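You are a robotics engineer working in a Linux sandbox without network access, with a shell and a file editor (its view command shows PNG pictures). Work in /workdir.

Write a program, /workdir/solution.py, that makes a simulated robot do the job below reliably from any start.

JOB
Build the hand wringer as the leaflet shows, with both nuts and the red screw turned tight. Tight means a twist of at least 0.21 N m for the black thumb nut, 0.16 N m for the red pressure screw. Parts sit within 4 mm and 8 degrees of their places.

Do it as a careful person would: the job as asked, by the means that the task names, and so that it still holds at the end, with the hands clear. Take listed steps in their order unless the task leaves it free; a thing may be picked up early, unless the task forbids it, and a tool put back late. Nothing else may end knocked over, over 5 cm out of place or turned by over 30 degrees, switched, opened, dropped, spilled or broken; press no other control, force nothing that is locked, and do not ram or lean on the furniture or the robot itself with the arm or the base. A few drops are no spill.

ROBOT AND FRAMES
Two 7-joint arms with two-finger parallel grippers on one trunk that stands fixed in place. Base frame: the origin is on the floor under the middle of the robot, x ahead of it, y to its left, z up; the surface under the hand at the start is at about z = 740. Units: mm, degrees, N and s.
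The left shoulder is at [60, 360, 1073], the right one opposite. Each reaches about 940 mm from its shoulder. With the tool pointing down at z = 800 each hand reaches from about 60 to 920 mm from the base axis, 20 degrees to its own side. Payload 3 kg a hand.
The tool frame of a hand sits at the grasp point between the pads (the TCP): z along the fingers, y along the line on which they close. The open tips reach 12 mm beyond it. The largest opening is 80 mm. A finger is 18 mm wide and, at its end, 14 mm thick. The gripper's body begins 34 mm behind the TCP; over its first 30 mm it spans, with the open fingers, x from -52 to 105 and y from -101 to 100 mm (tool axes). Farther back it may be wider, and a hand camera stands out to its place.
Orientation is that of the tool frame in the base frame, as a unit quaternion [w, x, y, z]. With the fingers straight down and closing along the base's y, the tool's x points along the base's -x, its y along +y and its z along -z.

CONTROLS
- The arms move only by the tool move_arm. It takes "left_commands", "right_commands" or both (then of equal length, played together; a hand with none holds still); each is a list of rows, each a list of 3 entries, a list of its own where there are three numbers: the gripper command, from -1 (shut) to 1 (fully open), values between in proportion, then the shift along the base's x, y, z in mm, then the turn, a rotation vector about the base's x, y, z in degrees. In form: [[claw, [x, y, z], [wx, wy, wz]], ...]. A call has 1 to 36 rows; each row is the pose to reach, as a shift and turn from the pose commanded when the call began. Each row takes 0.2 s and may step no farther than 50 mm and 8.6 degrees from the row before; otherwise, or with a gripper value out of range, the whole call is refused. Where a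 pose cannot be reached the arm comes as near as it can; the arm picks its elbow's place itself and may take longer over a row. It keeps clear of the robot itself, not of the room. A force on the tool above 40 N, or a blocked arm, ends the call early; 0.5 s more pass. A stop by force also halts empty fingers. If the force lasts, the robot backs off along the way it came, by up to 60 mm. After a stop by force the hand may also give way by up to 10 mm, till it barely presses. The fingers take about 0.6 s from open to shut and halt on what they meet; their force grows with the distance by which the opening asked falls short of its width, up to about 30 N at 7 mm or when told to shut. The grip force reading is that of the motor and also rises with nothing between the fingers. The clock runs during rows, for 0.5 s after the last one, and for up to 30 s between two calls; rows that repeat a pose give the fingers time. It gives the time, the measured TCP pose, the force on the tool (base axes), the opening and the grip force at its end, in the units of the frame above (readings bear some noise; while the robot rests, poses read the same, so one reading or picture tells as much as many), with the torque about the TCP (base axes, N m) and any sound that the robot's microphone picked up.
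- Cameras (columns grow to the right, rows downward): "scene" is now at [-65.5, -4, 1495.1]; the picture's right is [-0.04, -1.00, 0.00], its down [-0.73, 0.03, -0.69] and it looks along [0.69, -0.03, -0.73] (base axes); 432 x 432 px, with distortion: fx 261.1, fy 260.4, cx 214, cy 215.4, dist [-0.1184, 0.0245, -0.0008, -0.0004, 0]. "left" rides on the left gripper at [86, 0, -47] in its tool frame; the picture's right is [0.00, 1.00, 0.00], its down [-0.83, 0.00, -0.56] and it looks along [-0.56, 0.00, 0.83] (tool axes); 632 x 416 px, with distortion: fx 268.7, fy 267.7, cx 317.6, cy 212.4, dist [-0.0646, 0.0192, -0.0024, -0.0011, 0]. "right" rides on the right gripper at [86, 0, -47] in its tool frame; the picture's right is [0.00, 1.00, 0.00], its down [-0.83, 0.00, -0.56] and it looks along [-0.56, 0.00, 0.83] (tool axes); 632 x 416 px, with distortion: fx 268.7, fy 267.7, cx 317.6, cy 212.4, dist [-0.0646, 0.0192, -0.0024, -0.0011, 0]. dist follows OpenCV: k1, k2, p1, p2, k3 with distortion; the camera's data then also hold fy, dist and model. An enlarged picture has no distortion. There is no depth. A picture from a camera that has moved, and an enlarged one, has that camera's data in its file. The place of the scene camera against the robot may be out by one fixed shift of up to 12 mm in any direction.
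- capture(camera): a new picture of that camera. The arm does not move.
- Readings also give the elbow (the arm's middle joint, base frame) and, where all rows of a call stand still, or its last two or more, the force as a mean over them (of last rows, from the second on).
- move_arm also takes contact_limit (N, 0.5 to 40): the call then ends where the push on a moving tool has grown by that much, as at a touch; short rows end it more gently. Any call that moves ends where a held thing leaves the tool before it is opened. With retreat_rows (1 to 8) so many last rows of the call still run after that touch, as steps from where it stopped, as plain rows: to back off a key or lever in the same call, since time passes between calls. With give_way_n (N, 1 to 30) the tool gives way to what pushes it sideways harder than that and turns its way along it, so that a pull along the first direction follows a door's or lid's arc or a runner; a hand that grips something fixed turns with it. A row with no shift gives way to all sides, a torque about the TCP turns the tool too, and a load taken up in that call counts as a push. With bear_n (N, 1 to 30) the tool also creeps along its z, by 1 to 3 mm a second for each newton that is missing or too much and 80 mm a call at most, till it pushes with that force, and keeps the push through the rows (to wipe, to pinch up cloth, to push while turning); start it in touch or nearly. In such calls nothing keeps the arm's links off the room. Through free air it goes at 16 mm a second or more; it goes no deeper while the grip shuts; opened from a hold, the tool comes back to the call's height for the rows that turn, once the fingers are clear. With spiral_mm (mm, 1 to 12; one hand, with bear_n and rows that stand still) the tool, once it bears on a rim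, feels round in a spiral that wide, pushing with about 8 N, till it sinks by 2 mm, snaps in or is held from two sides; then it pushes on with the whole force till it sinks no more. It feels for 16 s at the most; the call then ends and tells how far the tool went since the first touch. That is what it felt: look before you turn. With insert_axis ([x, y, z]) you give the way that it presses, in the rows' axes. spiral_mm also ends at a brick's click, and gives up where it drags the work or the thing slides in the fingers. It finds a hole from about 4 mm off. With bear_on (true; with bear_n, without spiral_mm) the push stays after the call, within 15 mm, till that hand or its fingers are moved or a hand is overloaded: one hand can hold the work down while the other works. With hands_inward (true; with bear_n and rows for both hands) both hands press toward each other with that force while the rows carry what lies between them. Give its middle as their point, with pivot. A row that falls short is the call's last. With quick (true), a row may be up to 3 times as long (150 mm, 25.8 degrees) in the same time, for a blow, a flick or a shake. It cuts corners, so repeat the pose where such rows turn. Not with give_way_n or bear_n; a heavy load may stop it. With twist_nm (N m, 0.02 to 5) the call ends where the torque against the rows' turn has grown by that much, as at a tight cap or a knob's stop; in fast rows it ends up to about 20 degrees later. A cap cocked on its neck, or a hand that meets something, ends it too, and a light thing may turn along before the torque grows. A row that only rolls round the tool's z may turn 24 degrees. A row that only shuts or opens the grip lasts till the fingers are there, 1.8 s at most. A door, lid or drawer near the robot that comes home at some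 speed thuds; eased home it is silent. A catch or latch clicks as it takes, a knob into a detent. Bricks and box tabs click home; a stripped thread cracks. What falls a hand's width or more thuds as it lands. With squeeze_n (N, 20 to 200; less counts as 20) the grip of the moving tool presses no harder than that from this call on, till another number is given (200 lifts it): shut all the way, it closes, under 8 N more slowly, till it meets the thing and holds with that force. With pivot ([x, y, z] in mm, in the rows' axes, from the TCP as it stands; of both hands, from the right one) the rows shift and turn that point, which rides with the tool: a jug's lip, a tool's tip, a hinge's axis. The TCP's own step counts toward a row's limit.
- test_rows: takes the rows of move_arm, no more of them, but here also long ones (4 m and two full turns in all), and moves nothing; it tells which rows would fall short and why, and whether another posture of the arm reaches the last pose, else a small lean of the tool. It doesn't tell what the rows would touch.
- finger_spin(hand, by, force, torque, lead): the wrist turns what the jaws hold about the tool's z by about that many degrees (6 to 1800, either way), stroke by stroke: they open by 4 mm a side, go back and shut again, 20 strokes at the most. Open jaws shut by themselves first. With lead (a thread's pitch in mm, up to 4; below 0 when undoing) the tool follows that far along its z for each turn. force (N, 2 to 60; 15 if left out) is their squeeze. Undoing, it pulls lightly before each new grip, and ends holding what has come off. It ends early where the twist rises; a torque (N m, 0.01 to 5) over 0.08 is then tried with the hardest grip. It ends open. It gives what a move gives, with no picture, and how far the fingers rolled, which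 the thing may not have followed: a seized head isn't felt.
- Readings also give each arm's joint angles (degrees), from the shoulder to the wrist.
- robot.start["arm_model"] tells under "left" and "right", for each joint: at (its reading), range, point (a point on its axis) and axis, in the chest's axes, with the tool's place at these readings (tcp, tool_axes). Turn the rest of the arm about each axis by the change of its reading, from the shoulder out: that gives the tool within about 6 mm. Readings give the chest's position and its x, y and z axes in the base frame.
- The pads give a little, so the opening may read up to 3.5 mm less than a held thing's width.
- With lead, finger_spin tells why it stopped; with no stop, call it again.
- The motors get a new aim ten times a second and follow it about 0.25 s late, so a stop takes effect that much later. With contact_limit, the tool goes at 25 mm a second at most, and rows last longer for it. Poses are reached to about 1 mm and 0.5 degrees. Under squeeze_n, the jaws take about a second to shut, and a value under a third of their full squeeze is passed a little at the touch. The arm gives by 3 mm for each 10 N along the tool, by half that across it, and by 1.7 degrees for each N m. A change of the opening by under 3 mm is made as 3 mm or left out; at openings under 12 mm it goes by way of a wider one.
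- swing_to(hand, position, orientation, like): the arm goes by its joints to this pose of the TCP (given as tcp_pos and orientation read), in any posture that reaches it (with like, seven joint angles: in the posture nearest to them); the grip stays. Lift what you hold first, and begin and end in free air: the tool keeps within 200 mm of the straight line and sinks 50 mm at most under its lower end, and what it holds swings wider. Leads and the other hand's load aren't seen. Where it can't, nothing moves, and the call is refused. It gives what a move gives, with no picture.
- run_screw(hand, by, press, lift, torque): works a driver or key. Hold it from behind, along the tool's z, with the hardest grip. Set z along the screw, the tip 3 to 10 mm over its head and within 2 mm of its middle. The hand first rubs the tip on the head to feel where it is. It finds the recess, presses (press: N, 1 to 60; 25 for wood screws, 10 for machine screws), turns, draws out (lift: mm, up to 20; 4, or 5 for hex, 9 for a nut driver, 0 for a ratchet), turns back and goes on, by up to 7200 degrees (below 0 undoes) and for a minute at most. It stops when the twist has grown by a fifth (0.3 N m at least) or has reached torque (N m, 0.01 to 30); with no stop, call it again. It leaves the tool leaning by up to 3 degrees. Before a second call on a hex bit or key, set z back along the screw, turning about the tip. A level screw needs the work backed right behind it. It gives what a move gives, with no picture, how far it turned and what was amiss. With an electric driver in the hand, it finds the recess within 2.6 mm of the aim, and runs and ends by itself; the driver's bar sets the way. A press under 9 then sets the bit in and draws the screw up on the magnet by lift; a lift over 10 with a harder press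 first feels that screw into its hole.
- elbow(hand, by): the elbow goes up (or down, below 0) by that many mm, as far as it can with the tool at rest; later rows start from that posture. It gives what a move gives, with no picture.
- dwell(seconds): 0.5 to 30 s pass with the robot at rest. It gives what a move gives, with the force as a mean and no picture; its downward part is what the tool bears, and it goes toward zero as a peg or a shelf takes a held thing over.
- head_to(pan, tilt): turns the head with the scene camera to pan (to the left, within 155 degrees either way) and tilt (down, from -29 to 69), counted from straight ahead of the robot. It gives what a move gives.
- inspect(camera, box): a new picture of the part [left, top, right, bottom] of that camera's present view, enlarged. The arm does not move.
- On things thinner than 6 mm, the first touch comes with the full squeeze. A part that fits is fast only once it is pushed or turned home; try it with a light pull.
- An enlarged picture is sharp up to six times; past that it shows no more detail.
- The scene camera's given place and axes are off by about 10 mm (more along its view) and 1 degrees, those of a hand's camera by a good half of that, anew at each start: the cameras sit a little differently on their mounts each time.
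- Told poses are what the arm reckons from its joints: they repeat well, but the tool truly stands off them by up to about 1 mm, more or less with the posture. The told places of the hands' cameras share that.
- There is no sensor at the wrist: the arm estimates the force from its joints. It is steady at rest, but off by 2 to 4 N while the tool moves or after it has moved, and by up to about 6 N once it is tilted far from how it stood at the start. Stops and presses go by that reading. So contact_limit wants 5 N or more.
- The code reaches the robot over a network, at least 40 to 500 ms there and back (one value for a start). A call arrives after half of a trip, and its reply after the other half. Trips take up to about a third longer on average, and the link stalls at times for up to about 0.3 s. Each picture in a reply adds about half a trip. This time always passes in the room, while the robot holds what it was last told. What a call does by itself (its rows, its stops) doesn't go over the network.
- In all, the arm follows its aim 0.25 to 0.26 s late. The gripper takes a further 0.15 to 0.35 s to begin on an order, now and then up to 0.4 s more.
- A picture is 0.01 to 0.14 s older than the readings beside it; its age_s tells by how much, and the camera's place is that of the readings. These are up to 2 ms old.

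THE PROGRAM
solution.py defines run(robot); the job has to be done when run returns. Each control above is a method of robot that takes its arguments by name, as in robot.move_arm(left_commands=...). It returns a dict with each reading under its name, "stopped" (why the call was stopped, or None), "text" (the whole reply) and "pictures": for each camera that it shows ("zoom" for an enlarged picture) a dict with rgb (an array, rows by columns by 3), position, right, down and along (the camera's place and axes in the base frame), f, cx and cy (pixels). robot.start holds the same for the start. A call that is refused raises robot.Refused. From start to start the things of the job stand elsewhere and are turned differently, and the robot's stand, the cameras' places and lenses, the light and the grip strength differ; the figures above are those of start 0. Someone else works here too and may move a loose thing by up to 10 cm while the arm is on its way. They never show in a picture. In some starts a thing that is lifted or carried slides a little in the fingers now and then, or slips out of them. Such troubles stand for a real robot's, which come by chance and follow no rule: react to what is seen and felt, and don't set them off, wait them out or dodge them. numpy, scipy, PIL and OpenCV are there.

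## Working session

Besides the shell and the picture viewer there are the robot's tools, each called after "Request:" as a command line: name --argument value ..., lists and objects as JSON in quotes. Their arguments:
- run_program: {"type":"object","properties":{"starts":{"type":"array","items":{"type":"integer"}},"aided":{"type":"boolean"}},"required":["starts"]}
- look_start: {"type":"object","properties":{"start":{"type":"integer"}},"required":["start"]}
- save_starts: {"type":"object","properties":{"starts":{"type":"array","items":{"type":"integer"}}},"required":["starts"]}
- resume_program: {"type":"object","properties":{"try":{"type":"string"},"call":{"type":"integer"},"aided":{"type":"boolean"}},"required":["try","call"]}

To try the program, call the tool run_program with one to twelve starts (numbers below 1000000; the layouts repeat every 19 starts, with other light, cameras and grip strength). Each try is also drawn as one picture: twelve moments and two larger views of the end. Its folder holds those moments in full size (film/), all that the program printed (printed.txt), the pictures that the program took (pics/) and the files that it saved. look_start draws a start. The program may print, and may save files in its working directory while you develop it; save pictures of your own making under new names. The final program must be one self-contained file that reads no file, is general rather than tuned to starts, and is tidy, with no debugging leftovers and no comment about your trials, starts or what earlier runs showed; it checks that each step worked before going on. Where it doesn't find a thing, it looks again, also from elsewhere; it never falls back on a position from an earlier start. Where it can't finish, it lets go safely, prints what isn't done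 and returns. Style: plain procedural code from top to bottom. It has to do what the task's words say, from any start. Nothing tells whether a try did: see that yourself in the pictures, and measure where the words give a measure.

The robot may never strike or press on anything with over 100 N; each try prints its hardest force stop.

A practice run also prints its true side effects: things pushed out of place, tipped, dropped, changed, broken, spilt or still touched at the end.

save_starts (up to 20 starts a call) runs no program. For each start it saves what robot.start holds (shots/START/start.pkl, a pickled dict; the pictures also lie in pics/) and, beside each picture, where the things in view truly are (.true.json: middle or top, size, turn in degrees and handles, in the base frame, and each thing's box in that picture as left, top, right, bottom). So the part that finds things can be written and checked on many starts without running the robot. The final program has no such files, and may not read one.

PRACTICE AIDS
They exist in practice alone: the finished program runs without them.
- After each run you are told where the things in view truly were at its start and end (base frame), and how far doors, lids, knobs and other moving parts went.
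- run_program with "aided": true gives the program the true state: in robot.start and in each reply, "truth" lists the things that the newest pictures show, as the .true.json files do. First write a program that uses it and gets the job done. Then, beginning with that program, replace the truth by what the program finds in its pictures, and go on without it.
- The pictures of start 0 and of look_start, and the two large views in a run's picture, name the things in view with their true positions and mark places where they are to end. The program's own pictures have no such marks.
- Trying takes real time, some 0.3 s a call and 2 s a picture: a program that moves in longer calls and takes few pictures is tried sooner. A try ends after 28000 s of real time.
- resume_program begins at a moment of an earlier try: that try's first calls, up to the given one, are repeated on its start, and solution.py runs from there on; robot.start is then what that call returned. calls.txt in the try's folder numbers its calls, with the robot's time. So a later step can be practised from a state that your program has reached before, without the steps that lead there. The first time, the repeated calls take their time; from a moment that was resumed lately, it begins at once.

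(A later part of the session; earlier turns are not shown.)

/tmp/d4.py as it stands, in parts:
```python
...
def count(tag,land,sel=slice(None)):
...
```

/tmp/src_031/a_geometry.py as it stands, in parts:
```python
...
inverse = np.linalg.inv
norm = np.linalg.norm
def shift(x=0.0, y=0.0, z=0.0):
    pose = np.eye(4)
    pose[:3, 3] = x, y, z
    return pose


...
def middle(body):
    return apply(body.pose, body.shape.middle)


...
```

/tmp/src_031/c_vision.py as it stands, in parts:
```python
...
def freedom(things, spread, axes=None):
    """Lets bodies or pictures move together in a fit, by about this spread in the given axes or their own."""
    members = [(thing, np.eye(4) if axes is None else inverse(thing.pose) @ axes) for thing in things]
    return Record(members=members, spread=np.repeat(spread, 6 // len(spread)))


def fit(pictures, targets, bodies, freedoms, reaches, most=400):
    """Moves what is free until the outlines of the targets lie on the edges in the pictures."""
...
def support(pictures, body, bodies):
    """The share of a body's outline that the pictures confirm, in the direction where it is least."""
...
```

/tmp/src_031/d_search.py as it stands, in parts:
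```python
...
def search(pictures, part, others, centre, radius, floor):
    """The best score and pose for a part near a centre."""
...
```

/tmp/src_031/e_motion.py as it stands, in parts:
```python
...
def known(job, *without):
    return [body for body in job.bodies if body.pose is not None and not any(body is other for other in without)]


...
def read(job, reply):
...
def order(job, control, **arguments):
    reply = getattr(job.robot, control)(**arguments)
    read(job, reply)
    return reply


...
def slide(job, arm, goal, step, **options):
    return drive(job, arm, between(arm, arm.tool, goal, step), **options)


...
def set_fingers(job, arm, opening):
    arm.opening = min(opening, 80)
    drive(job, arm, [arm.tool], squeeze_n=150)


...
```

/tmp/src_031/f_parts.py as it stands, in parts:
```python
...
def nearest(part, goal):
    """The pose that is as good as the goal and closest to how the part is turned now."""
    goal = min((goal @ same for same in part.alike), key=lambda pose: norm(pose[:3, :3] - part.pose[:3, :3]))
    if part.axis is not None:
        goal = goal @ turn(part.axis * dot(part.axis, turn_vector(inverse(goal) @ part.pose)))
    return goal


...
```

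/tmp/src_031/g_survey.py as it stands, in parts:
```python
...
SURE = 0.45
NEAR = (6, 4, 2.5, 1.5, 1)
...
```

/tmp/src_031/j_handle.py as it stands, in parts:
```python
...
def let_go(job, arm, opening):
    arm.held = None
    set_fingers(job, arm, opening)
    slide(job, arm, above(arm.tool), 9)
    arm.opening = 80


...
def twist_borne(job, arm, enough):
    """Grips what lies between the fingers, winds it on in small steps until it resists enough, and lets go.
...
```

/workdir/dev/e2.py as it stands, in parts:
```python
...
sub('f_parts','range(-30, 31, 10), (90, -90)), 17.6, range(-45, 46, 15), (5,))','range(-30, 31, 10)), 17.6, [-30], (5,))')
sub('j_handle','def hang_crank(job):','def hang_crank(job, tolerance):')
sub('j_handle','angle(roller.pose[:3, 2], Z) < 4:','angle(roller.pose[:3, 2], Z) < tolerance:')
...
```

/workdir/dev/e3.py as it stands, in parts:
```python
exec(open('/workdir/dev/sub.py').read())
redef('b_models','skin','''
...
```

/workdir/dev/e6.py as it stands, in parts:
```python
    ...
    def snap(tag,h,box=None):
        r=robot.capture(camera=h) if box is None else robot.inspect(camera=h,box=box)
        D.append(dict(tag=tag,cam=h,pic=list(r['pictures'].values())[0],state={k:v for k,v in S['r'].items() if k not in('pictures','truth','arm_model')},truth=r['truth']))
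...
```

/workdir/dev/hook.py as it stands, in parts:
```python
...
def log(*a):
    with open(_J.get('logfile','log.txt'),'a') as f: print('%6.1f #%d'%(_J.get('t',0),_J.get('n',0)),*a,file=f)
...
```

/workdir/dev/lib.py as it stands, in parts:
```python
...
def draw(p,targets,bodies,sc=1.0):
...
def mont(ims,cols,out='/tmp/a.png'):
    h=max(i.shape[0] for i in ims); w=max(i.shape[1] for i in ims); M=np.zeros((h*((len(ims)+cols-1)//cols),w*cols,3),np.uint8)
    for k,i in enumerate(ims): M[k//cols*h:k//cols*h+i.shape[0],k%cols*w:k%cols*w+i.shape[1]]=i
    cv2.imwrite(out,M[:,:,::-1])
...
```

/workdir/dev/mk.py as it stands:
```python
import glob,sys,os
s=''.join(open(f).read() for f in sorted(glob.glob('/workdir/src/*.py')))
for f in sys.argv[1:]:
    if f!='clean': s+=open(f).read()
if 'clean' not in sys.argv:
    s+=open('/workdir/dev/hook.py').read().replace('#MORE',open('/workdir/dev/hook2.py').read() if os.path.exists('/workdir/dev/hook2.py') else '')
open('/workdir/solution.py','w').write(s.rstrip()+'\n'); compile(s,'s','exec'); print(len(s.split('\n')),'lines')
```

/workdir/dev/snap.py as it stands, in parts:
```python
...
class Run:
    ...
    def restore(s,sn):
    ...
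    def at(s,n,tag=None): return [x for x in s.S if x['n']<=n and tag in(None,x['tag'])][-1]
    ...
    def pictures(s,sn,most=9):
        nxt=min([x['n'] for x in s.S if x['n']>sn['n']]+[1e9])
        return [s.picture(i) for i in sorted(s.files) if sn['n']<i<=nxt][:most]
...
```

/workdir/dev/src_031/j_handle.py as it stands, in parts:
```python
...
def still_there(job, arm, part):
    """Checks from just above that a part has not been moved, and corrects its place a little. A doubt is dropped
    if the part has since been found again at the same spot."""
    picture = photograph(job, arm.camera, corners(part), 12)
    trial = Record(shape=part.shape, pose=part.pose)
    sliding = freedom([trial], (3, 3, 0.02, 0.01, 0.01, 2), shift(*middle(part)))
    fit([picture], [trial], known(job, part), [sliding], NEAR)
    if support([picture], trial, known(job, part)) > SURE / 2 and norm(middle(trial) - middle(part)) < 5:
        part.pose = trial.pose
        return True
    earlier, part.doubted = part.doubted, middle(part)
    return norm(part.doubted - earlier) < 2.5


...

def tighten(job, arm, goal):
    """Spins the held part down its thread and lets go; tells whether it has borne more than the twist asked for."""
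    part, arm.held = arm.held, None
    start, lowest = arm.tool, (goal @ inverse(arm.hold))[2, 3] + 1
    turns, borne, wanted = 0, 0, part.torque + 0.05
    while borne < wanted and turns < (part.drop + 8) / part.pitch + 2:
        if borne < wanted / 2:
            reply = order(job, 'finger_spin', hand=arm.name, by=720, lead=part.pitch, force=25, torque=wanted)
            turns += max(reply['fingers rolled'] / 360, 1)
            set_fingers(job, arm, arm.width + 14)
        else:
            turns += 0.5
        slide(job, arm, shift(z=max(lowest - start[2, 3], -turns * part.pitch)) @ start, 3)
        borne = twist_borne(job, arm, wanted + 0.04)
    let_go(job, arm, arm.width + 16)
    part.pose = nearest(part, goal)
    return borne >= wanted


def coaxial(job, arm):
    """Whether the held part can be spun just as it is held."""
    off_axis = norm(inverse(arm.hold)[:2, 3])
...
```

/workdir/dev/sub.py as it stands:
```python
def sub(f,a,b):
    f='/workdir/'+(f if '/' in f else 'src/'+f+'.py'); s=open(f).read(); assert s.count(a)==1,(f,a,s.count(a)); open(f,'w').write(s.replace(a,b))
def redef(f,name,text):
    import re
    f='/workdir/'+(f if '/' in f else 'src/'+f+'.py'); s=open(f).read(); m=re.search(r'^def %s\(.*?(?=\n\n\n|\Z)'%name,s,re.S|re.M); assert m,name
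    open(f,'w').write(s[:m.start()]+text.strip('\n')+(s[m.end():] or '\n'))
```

```bash
cd /workdir && dev/F 031_start317 | cut -c1-220 | grep -B6 -A12 -m1 "left the tool"; echo; dev/F 031_start314 | cut -c1-220 | grep -B4 -A8 -m1 "left the tool"; echo; dev/F 031_start312 | cut -c1-200 | sed -n 5,10p; dev/F 031_start321 | cut -c1-200 | sed -n 5,16p
```

```text
 154.5 #68 insert True 55.6
 171.0 #77 look drip gutter True [0.4 0.8 12.4 0. -1.5 0.1] 0.76 1.5
 171.0 #77 DONE drip gutter [0.8 1.5]
 185.7 #85 look crank roller True [-150.7 15.5 20.9 -0. 77.8 -0.] 0.76 1.3
 185.7 #85 plan crank roller left 3.2 w 42 56 pick [-151.1 15.5 23.9 4.8 -4.8 -89.9] put [-0.2 0. 80.8 3.1 -3.1 -90.] 0.3
 203.6 #92 grasp True 41.6 [-149.2 14.6 20.9 0. 77.9 -0.1] 0.85
 208.7 #94 move_arm left [358.8, -34.9, 1008.6] F [0.0, 0.5, -0.8] o 31.5 r7 held thing left the tool
 208.7 #94 TRAVEL FAILED left [515.05 -49.42 994.23 125.2 125.25 4.35] [358.8 -34.9 1008.6 123.85 124.2 6.85]
 208.7 #94 insert False 31.5
 245.4 #115 stock 28.8 [('crank rol', None), ('apron boa', [-95.0, 314.0, 6.0]), ('apron boa', [-95.0, 396.0, 6.0]), ('plain rol', [-90.0, 225.0, 21.0]), ('bearing b', [86.0, 338.0, 0.0]), ('bearing b', [84.0, 401.0, 1.0
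 293.4 #124 survey frame
 311.4 #133 survey frame
 311.4 #133 on frame False
 372.4 #149 look crank roller True [-299.5 42.2 11.5 -7.5 -77.4 -10.6] 0.52 7.2
 372.4 #149 on table True
 372.4 #149 plan crank roller left 3.5 w 42 56 pick [-299.2 42.1 14.5 -4. 6.2 -101.8] put [0.2 0. 80.8 -3.1 3.1 -90.] 0.3
 392.0 #155 move_arm left [216.7, -7.3, 763.3] F [-1.7, 1.5, 0.4] o 41.6 r1 force on the tool passed its limit at 40 N (the readings are from after the stop)
 392.0 #155 grasp True 41.6 [-298.8 42.4 11.5 -7.3 -77.4 -10.4] 0.4
 401.1 #160 measure True [2. -0.2 243.4 0.3 -78.2 -0.] in [4.6 0.5 3. -64. 63.1 -72.6] 0.26 1.4

 171.2 #87 DONE drip gutter [0.2 1.2]
 182.0 #94 look crank roller True [-149.9 15. 21. -0.1 77.8 -0.1] 0.84 1.4
 182.0 #94 plan crank roller left 3.1 w 42 56 pick [-150.2 15. 24. 4.8 -4.9 -89.9] put [-0.2 0. 80.8 3.1 -3.1 -90.] 0.3
 199.1 #101 grasp True 41.6 [-149.2 15. 21. -0.1 77.8 -0.1] 0.84
 203.8 #103 move_arm left [409.7, -33.5, 961.4] F [2.0, 0.6, -1.5] o 15.1 r6 held thing left the tool
 203.8 #103 TRAVEL FAILED left [564.54 -49.06 994.52 125.31 125.28 4.36] [409.7 -33.5 961.4 124.27 123.92 7.21]
 203.8 #103 insert False 15.1
 237.4 #122 stock 19.0 [('crank rol', [-150.0, 17.0, 21.0]), ('apron boa', [-95.0, 397.0, 6.0]), ('apron boa', [-95.0, 314.0, 6.0]), ('plain rol', [-90.0, 225.0, 20.0]), ('bearing b', [86.0, 338.0, -0.0]), ('bearing b', 
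 269.2 #128 look crank roller True [-151.2 17.3 21.1 -0.2 109.1 0.] 0.85 1.2
 269.2 #128 plan crank roller left 4.5 w 42 56 pick [-151.2 17.3 24.1 -0.9 0.8 -89.8] put [-1.4 0. 80.4 22. -22. -88.] 0.2
 287.1 #136 grasp True 41.6 [-150.2 16.5 21.1 -0.2 109.1 0.1] 0.87
 295.1 #141 measure True [0.6 1.6 242.2 0.5 81.2 0.1] in [-4.5 -2.2 -0.7 82.6 -83.3 -59.6] 0.7 0.4
 297.7 #144 measure True [-0.5 0.4 213.7 -0.4 80.8 0.] in [-4. -2.5 -1.6 82.6 -83.4 -59.4] 0.7 0.4

 74.1 #42 leaflet True [170. -310. -9. -0. 0. 10.]
 74.1 #42 stock 125.2 [('drip gutt', [-90.0, -433.0, 3.0]), ('crank rol', [-150.0, 15.0, 22.0]), ('apron boa', [-95.0, 396.0, 6.0]), ('apron boa', [-96.0, 314.0, 6.0]), ('plain rol', [-90.0, 224.0, 21
 111.5 #48 scene [10.75 -9.67 6.58 0.63 0.46 0.56] 0.2
 120.0 #53 look drip gutter True [-89.8 -435.6 0.6 1.2 -0.6 90.2] 0.91 1.2
 120.0 #53 plan drip gutter right 2.3 w 56 70 pick [-59.6 -436. 20.4 1.2 0.4 0.2] put [-0. 30. 31.2 0. -0. 90.] 0.2
 127.7 #56 grasp False 69.9 [-89.8 -435.6 0.6 1.2 -0.6 90.2] 0.8
 73.8 #36 leaflet True [164.4 -389.8 -9. 0. 0. -4.]
 73.8 #36 stock 124.9 [('drip gutt', [-91.0, -433.0, 1.0]), ('crank rol', [-150.0, 15.0, 22.0]), ('apron boa', [-95.0, 314.0, 7.0]), ('apron boa', [-96.0, 396.0, 7.0]), ('plain rol', [-90.0, 224.0, 21
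 110.6 #41 scene [0.77 3.48 -8.58 1.07 1.29 -1.35] 0.3
 120.8 #46 look drip gutter True [-91.5 -435.9 -0. 0.1 -1.3 -90.6] 0.74 2.0
 120.8 #46 plan drip gutter right 0.6 w 56 70 pick [-91.8 -435.6 20. -0.8 -0.9 -0.6] put [-0. 0. 31.2 0. -0. 90.] 0.2
 131.1 #50 grasp False 69.9 [-91.5 -435.9 -0. 0.1 -1.3 -90.6] 0.44
 150.0 #59 look drip gutter False [-91.5 -435.9 -0. 0.1 -1.3 -90.6] 0.1 3.6
 191.3 #77 stock 6.4 [('drip gutt', [-146.0, -432.0, 1.0]), ('crank rol', [-150.0, 15.0, 21.0]), ('apron boa', [-96.0, 315.0, 7.0]), ('apron boa', [-96.0, 397.0, 6.0]), ('plain rol', [-90.0, 226.0, 21
 208.2 #81 look drip gutter True [-146.5 -432.8 0.9 -0.3 -1.3 -90.4] 0.75 1.3
 208.2 #81 plan drip gutter right 1.0 w 56 70 pick [-146.7 -432.5 20.9 -1. -0.6 -0.4] put [-0. 0. 31.2 0. -0. 90.] 0.2
 212.6 #83 grasp False 69.9 [-146.5 -432.8 0.9 -0.3 -1.3 -90.4] 0.74
 221.7 #88 look drip gutter True [-147.5 -433. 1.2 -1.7 -1.1 -89.9] 0.89 1.3
```

```bash
cd /workdir && cat > dev/q9.py <<'E'
import glob,re,collections,numpy as np
D=collections.defaultdict(list)
for f in glob.glob('runs/0[23][4691]_start*/log.txt'):
    name=None
    for l in open(f):
        m=re.search(r'look (\w+ \w+) True',l)
        if m: name=m[1]
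        if 'grasp True' in l: D[name].append((float(l.split()[-1]),f[5:17]))
for k,v in D.items():
    v.sort(); print(k,len(v),np.percentile([x[0] for x in v],[5,25,50]).round(2),v[:6])
E
python3 dev/q9.py; cat > dev/q3.py <<'E'
exec(open('/workdir/dev/snap.py').read())
ims=[]
for name,n in (('031_start313',52),('031_start321',47),('031_start312',54)):
    r=Run(name); sn=r.at(n,'grasp'); job,part,arm=r.restore(sn)
    p=r.pictures(sn)[0]
    trial = Record(shape=part.shape, pose=part.pose)
    sliding = freedom([trial], (3, 3, 0.02, 0.01, 0.01, 2), shift(*middle(part)))
    a=draw(p,[trial],known(job,part),1)
    fit([p], [trial], known(job, part), [sliding], NEAR)
    b=draw(p,[trial],known(job,part),1)
    ims+=[cv2.resize(x,(632,416)) for x in (a,b)]
mont(ims,2)
E
OMP_NUM_THREADS=1 python3 dev/q3.py
```

```text
drip gutter 62 [0.52 0.78 0.9 ] [(0.29, '024_start203'), (0.44, '031_start321'), (0.48, '031_start313'), (0.51, '024_start205'), (0.65, '024_start202'), (0.67, '021_start34/')]
crank roller 195 [0.5  0.66 0.86] [(0.29, '024_start202'), (0.4, '021_start28/'), (0.4, '031_start317'), (0.44, '021_start23/'), (0.45, '021_start20/'), (0.45, '021_start23/')]
apron board 115 [0.88 0.92 0.96] [(0.63, '026_start214'), (0.86, '021_start17/'), (0.86, '024_start200'), (0.86, '031_start313'), (0.87, '021_start34/'), (0.87, '026_start235')]
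plain roller 57 [0.82 0.9  0.97] [(0.57, '026_start235'), (0.67, '024_start209'), (0.8, '029_start305'), (0.82, '024_start204'), (0.85, '026_start223'), (0.86, '021_start25/')]
bearing block 116 [0.75 0.8  0.83] [(0.72, '026_start216'), (0.73, '024_start216'), (0.73, '026_start216'), (0.74, '024_start210'), (0.75, '021_start11/'), (0.75, '026_start218')]
red spring 150 [0.93 0.98 0.99] [(0.73, '026_start223'), (0.87, '021_start27/'), (0.89, '031_start312'), (0.9, '026_start217'), (0.91, '024_start204'), (0.92, '021_start27/')]
pressure beam 52 [0.62 0.86 0.92] [(0.54, '029_start309'), (0.58, '024_start207'), (0.59, '021_start34/'), (0.64, '026_start216'), (0.65, '024_start203'), (0.65, '031_start313')]
top bar 52 [0.66 0.69 0.72] [(0.5, '031_start322'), (0.64, '029_start300'), (0.65, '021_start22/'), (0.66, '026_start217'), (0.67, '024_start204'), (0.67, '024_start207')]
thumb nut 194 [0.58 0.62 0.66] [(0.55, '021_start22/'), (0.55, '021_start22/'), (0.55, '021_start27/'), (0.56, '024_start200'), (0.57, '024_start202'), (0.57, '024_start207')]
pressure screw 139 [0.52 0.67 0.78] [(0.23, '026_start223'), (0.23, '029_start311'), (0.31, '026_start217'), (0.44, '029_start310'), (0.47, '024_start206'), (0.47, '026_start216')]
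```

View /tmp/a.png

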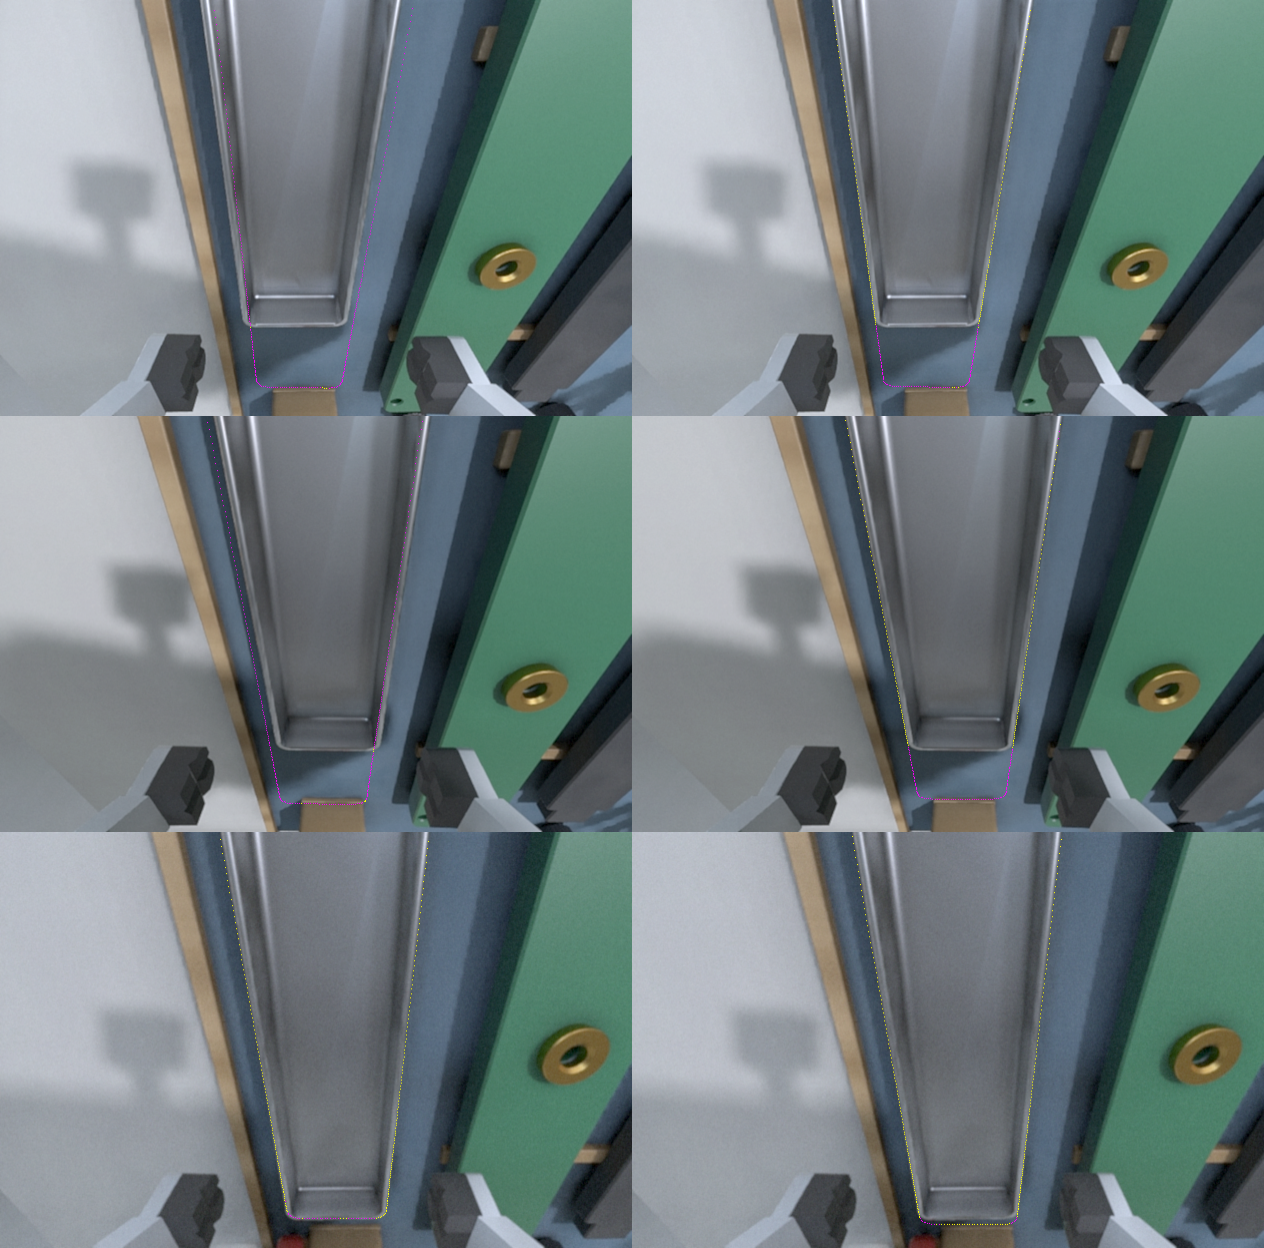

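```bash
cd /workdir && cat > dev/q10.py <<'E'
import glob,re,collections,numpy as np
loose=collections.defaultdict(list); tight=collections.defaultdict(list); odd=[]
for f in sorted(glob.glob('runs/02[469]_start*/log.txt')+glob.glob('runs/03[1-9]_start*/log.txt')):
    name=None; stop=False; seq=[]
    for l in open(f):
        m=re.search(r'look (\w+ \w+) True',l)
        if m: name=m[1]
        if 'finger_spin' in l: stop='twist' in l; seq.append('S' if stop else 's')
        if ' borne ' in l:
            v=float(l.split('borne')[1].split()[0]); (tight if stop else loose)[name].append(v); seq.append(v)
        if 'tighten' in l:
            if not stop or len(seq)>(7 if 'nut' in name else 5) or seq.count('S')>1: odd.append((f[5:17],name,seq))
            seq=[]
for D in (loose,tight):
    for k,v in D.items(): print(k,len(v),np.mean(v).round(3),np.std(v).round(3),np.percentile(v,[0,5,25,50,75,95,100]).round(2))
for o in odd: print(o)
E
python3 dev/q10.py
```

```text
thumb nut 177 0.022 0.056 [-0.14 -0.04  0.    0.01  0.03  0.1   0.34]
pressure screw 48 0.033 0.064 [-0.09 -0.04  0.    0.02  0.04  0.16  0.29]
thumb nut 258 0.216 0.148 [-0.1   0.    0.09  0.21  0.33  0.48  0.63]
pressure screw 46 0.394 0.193 [0.19 0.23 0.27 0.3  0.47 0.86 0.92]
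('024_start200', 'thumb nut', ['s', 0.03, 's', 0.02, 'S', -0.01, 'S', -0.02, 'S', -0.04, 'S', 0.03, 'S', 0.01, 'S', 0.1, 'S', 0.03, 'S', 0.1, 'S', 0.02, 'S', 0.08, 'S', 0.02, 'S', 0.07])
('024_start200', 'thumb nut', ['S', 0.07, 'S', 0.09, 'S', -0.0, 'S', 0.1, 'S', 0.08, 'S', 0.04, 'S', 0.02, 'S', 0.08, 'S', 0.04, 'S', 0.11, 'S', 0.08, 'S', 0.1, 'S', 0.01, 'S', 0.09, 'S', 0.1, 'S', 0.13, 0.06, 'S', 0.04])
('024_start200', 'thumb nut', ['S', 0.09, 'S', -0.01, 'S', 0.11, 'S', -0.05, 'S', 0.12, 'S', 0.08, 'S', 0.14, 0.05, 'S', 0.03, 'S', 0.12, 'S', 0.08, 'S', -0.0, 'S', 0.22, 0.18, 0.15, 0.12, 'S', 0.19, 0.14, 0.21, 0.08, 'S', 0.14])
('024_start200', 'thumb nut', ['S', 0.07, 'S', 0.06, 'S', 0.23, 0.24, 0.18, 0.11, 'S', -0.05, 'S', 0.21, 0.16, 0.33, 0.02, 'S', 0.06, 'S', 0.25, 0.2, 0.19, 0.26, 0.21, 0.2, 0.2, 0.19, 0.19, 0.09, 'S', 0.13, 'S', 0.21, 0.33])
('024_start200', 'thumb nut', ['s', -0.0, 's', 0.01, 'S', 0.09, 'S', -0.0, 'S', -0.03, 'S', 0.12, 'S', 0.16, 0.02, 'S', 0.14, 0.15, 0.04, 'S', 0.24, 0.12, 'S', 0.2, 0.21, 0.21, 0.05, 'S', 0.19])
('024_start200', 'thumb nut', ['S', 0.0, 'S', 0.02, 'S', 0.03, 'S', -0.1, 'S', 0.04, 'S', 0.0, 'S', 0.04, 'S'])
('024_start201', 'thumb nut', ['s', 0.03, 's', 0.0, 'S', 0.23, 0.21, 0.26, 0.25, 0.35])
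('024_start202', 'thumb nut', ['s', 0.02, 's', 0.0, 'S', -0.02, 'S', 0.12, 'S', 0.11, 'S', 0.2, 0.2, 0.19, 0.2, 0.26, 0.14, 0.23, 0.24, 0.29])
('024_start202', 'thumb nut', ['s', -0.0, 's', -0.0, 'S', 0.13, 'S', 0.12, 'S', 0.15, 0.26, 0.34])
('024_start204', 'thumb nut', ['s', 0.0, 's', -0.0, 'S', 0.13, 'S', 0.16, 0.01, 'S', 0.19, 0.07, 'S', 0.14, 0.08, 'S', 0.05, 'S', 0.03, 'S', 0.04, 'S', -0.0, 'S', 0.05, 'S', 0.08, 'S', 0.03])
('024_start205', 'thumb nut', ['s', 0.16, 0.04, 's', 0.01, 'S', 0.44, 0.37])
('024_start205', 'pressure screw', ['s', 0.03, 's', -0.09, 'S', 0.62])
('024_start207', 'thumb nut', ['s', 0.01, 's', -0.0, 'S', 0.25, 0.23, 0.3])
('024_start209', 'thumb nut', ['s', 0.04, 's', -0.01, 'S', 0.07, 'S', 0.28, 0.23, 0.24, 0.2, 0.24, 0.14, 0.15, 0.24, 0.15, 0.19, 0.2, -0.04, 'S', 0.11, 'S', 0.26, 0.25, 0.26, 0.27])
('024_start209', 'pressure screw', ['s', 0.13, 0.02, 's', 0.18, 0.29])
('026_start208', 'thumb nut', ['s', 0.17, 0.02, 's', 0.05, 'S', 0.18, 0.15, 0.44])
('026_start215', 'thumb nut', ['s', -0.05, 's', 0.24, 0.01, 'S', 0.18, 0.42])
('026_start217', 'thumb nut', ['s', 0.02, 's', 0.0, 'S', 0.24, 0.16, 0.28])
('026_start223', 'thumb nut', ['s', 0.08, 's', -0.04, 'S', 0.24, 0.2, 0.3])
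('029_start301', 'thumb nut', ['s', 0.01, 's', 0.02, 's', 0.24, 0.34])
('029_start310', 'thumb nut', ['s', -0.04, 's', 0.06, 'S', 0.03, 'S', 0.38])
('031_start313', 'thumb nut', ['s', 0.21, 0.12, 's', -0.09, 'S', 0.22, 0.21, 0.21, 0.49])
('031_start318', 'thumb nut', ['s', 0.12, 's', 0.03, 's', 0.29])
```

```bash
cd /workdir && python3 - <<'E'
exec(open('/workdir/dev/sub.py').read())
sub('j_handle',"""    if support([picture], trial, known(job, part)) > SURE / 2 and norm(middle(trial) - middle(part)) < 5:
""","""    # A long part that has been pushed lengthwise still matches along its sides.
    enough = SURE / 2 if part.small or part.seat is not None else SURE + 0.15
    if support([picture], trial, known(job, part)) > enough and norm(middle(trial) - middle(part)) < 5:
""")
redef('j_handle','tighten','''
def tighten(job, arm, goal):
    """Spins the held part down its thread and lets go; tells whether it has borne more than the twist asked for,
    going by the mean of two readings."""
    part, arm.held = arm.held, None
    start, lowest = arm.tool, (goal @ inverse(arm.hold))[2, 3] + 1
    turns, borne, tight, wanted = 0, 0, False, part.torque + 0.05
    while not tight and turns < (part.drop + 8) / part.pitch + 2:
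        if borne < wanted / 2:
            reply = order(job, 'finger_spin', hand=arm.name, by=720, lead=part.pitch, force=25, torque=wanted)
            turns += max(reply['fingers rolled'] / 360, 1)
            set_fingers(job, arm, arm.width + 14)
        else:
            turns += 0.5
        slide(job, arm, shift(z=max(lowest - start[2, 3], -turns * part.pitch)) @ start, 3)
        earlier, borne = borne, twist_borne(job, arm, wanted + 0.04)
        tight = (earlier + borne) / 2 >= part.torque + 0.04
    let_go(job, arm, arm.width + 16)
    part.pose = nearest(part, goal)
    return tight
''')
E
awk 'length>120{print FILENAME":"FNR}' src/*.py; python3 dev/mk.py
```

```text
1765 lines
```

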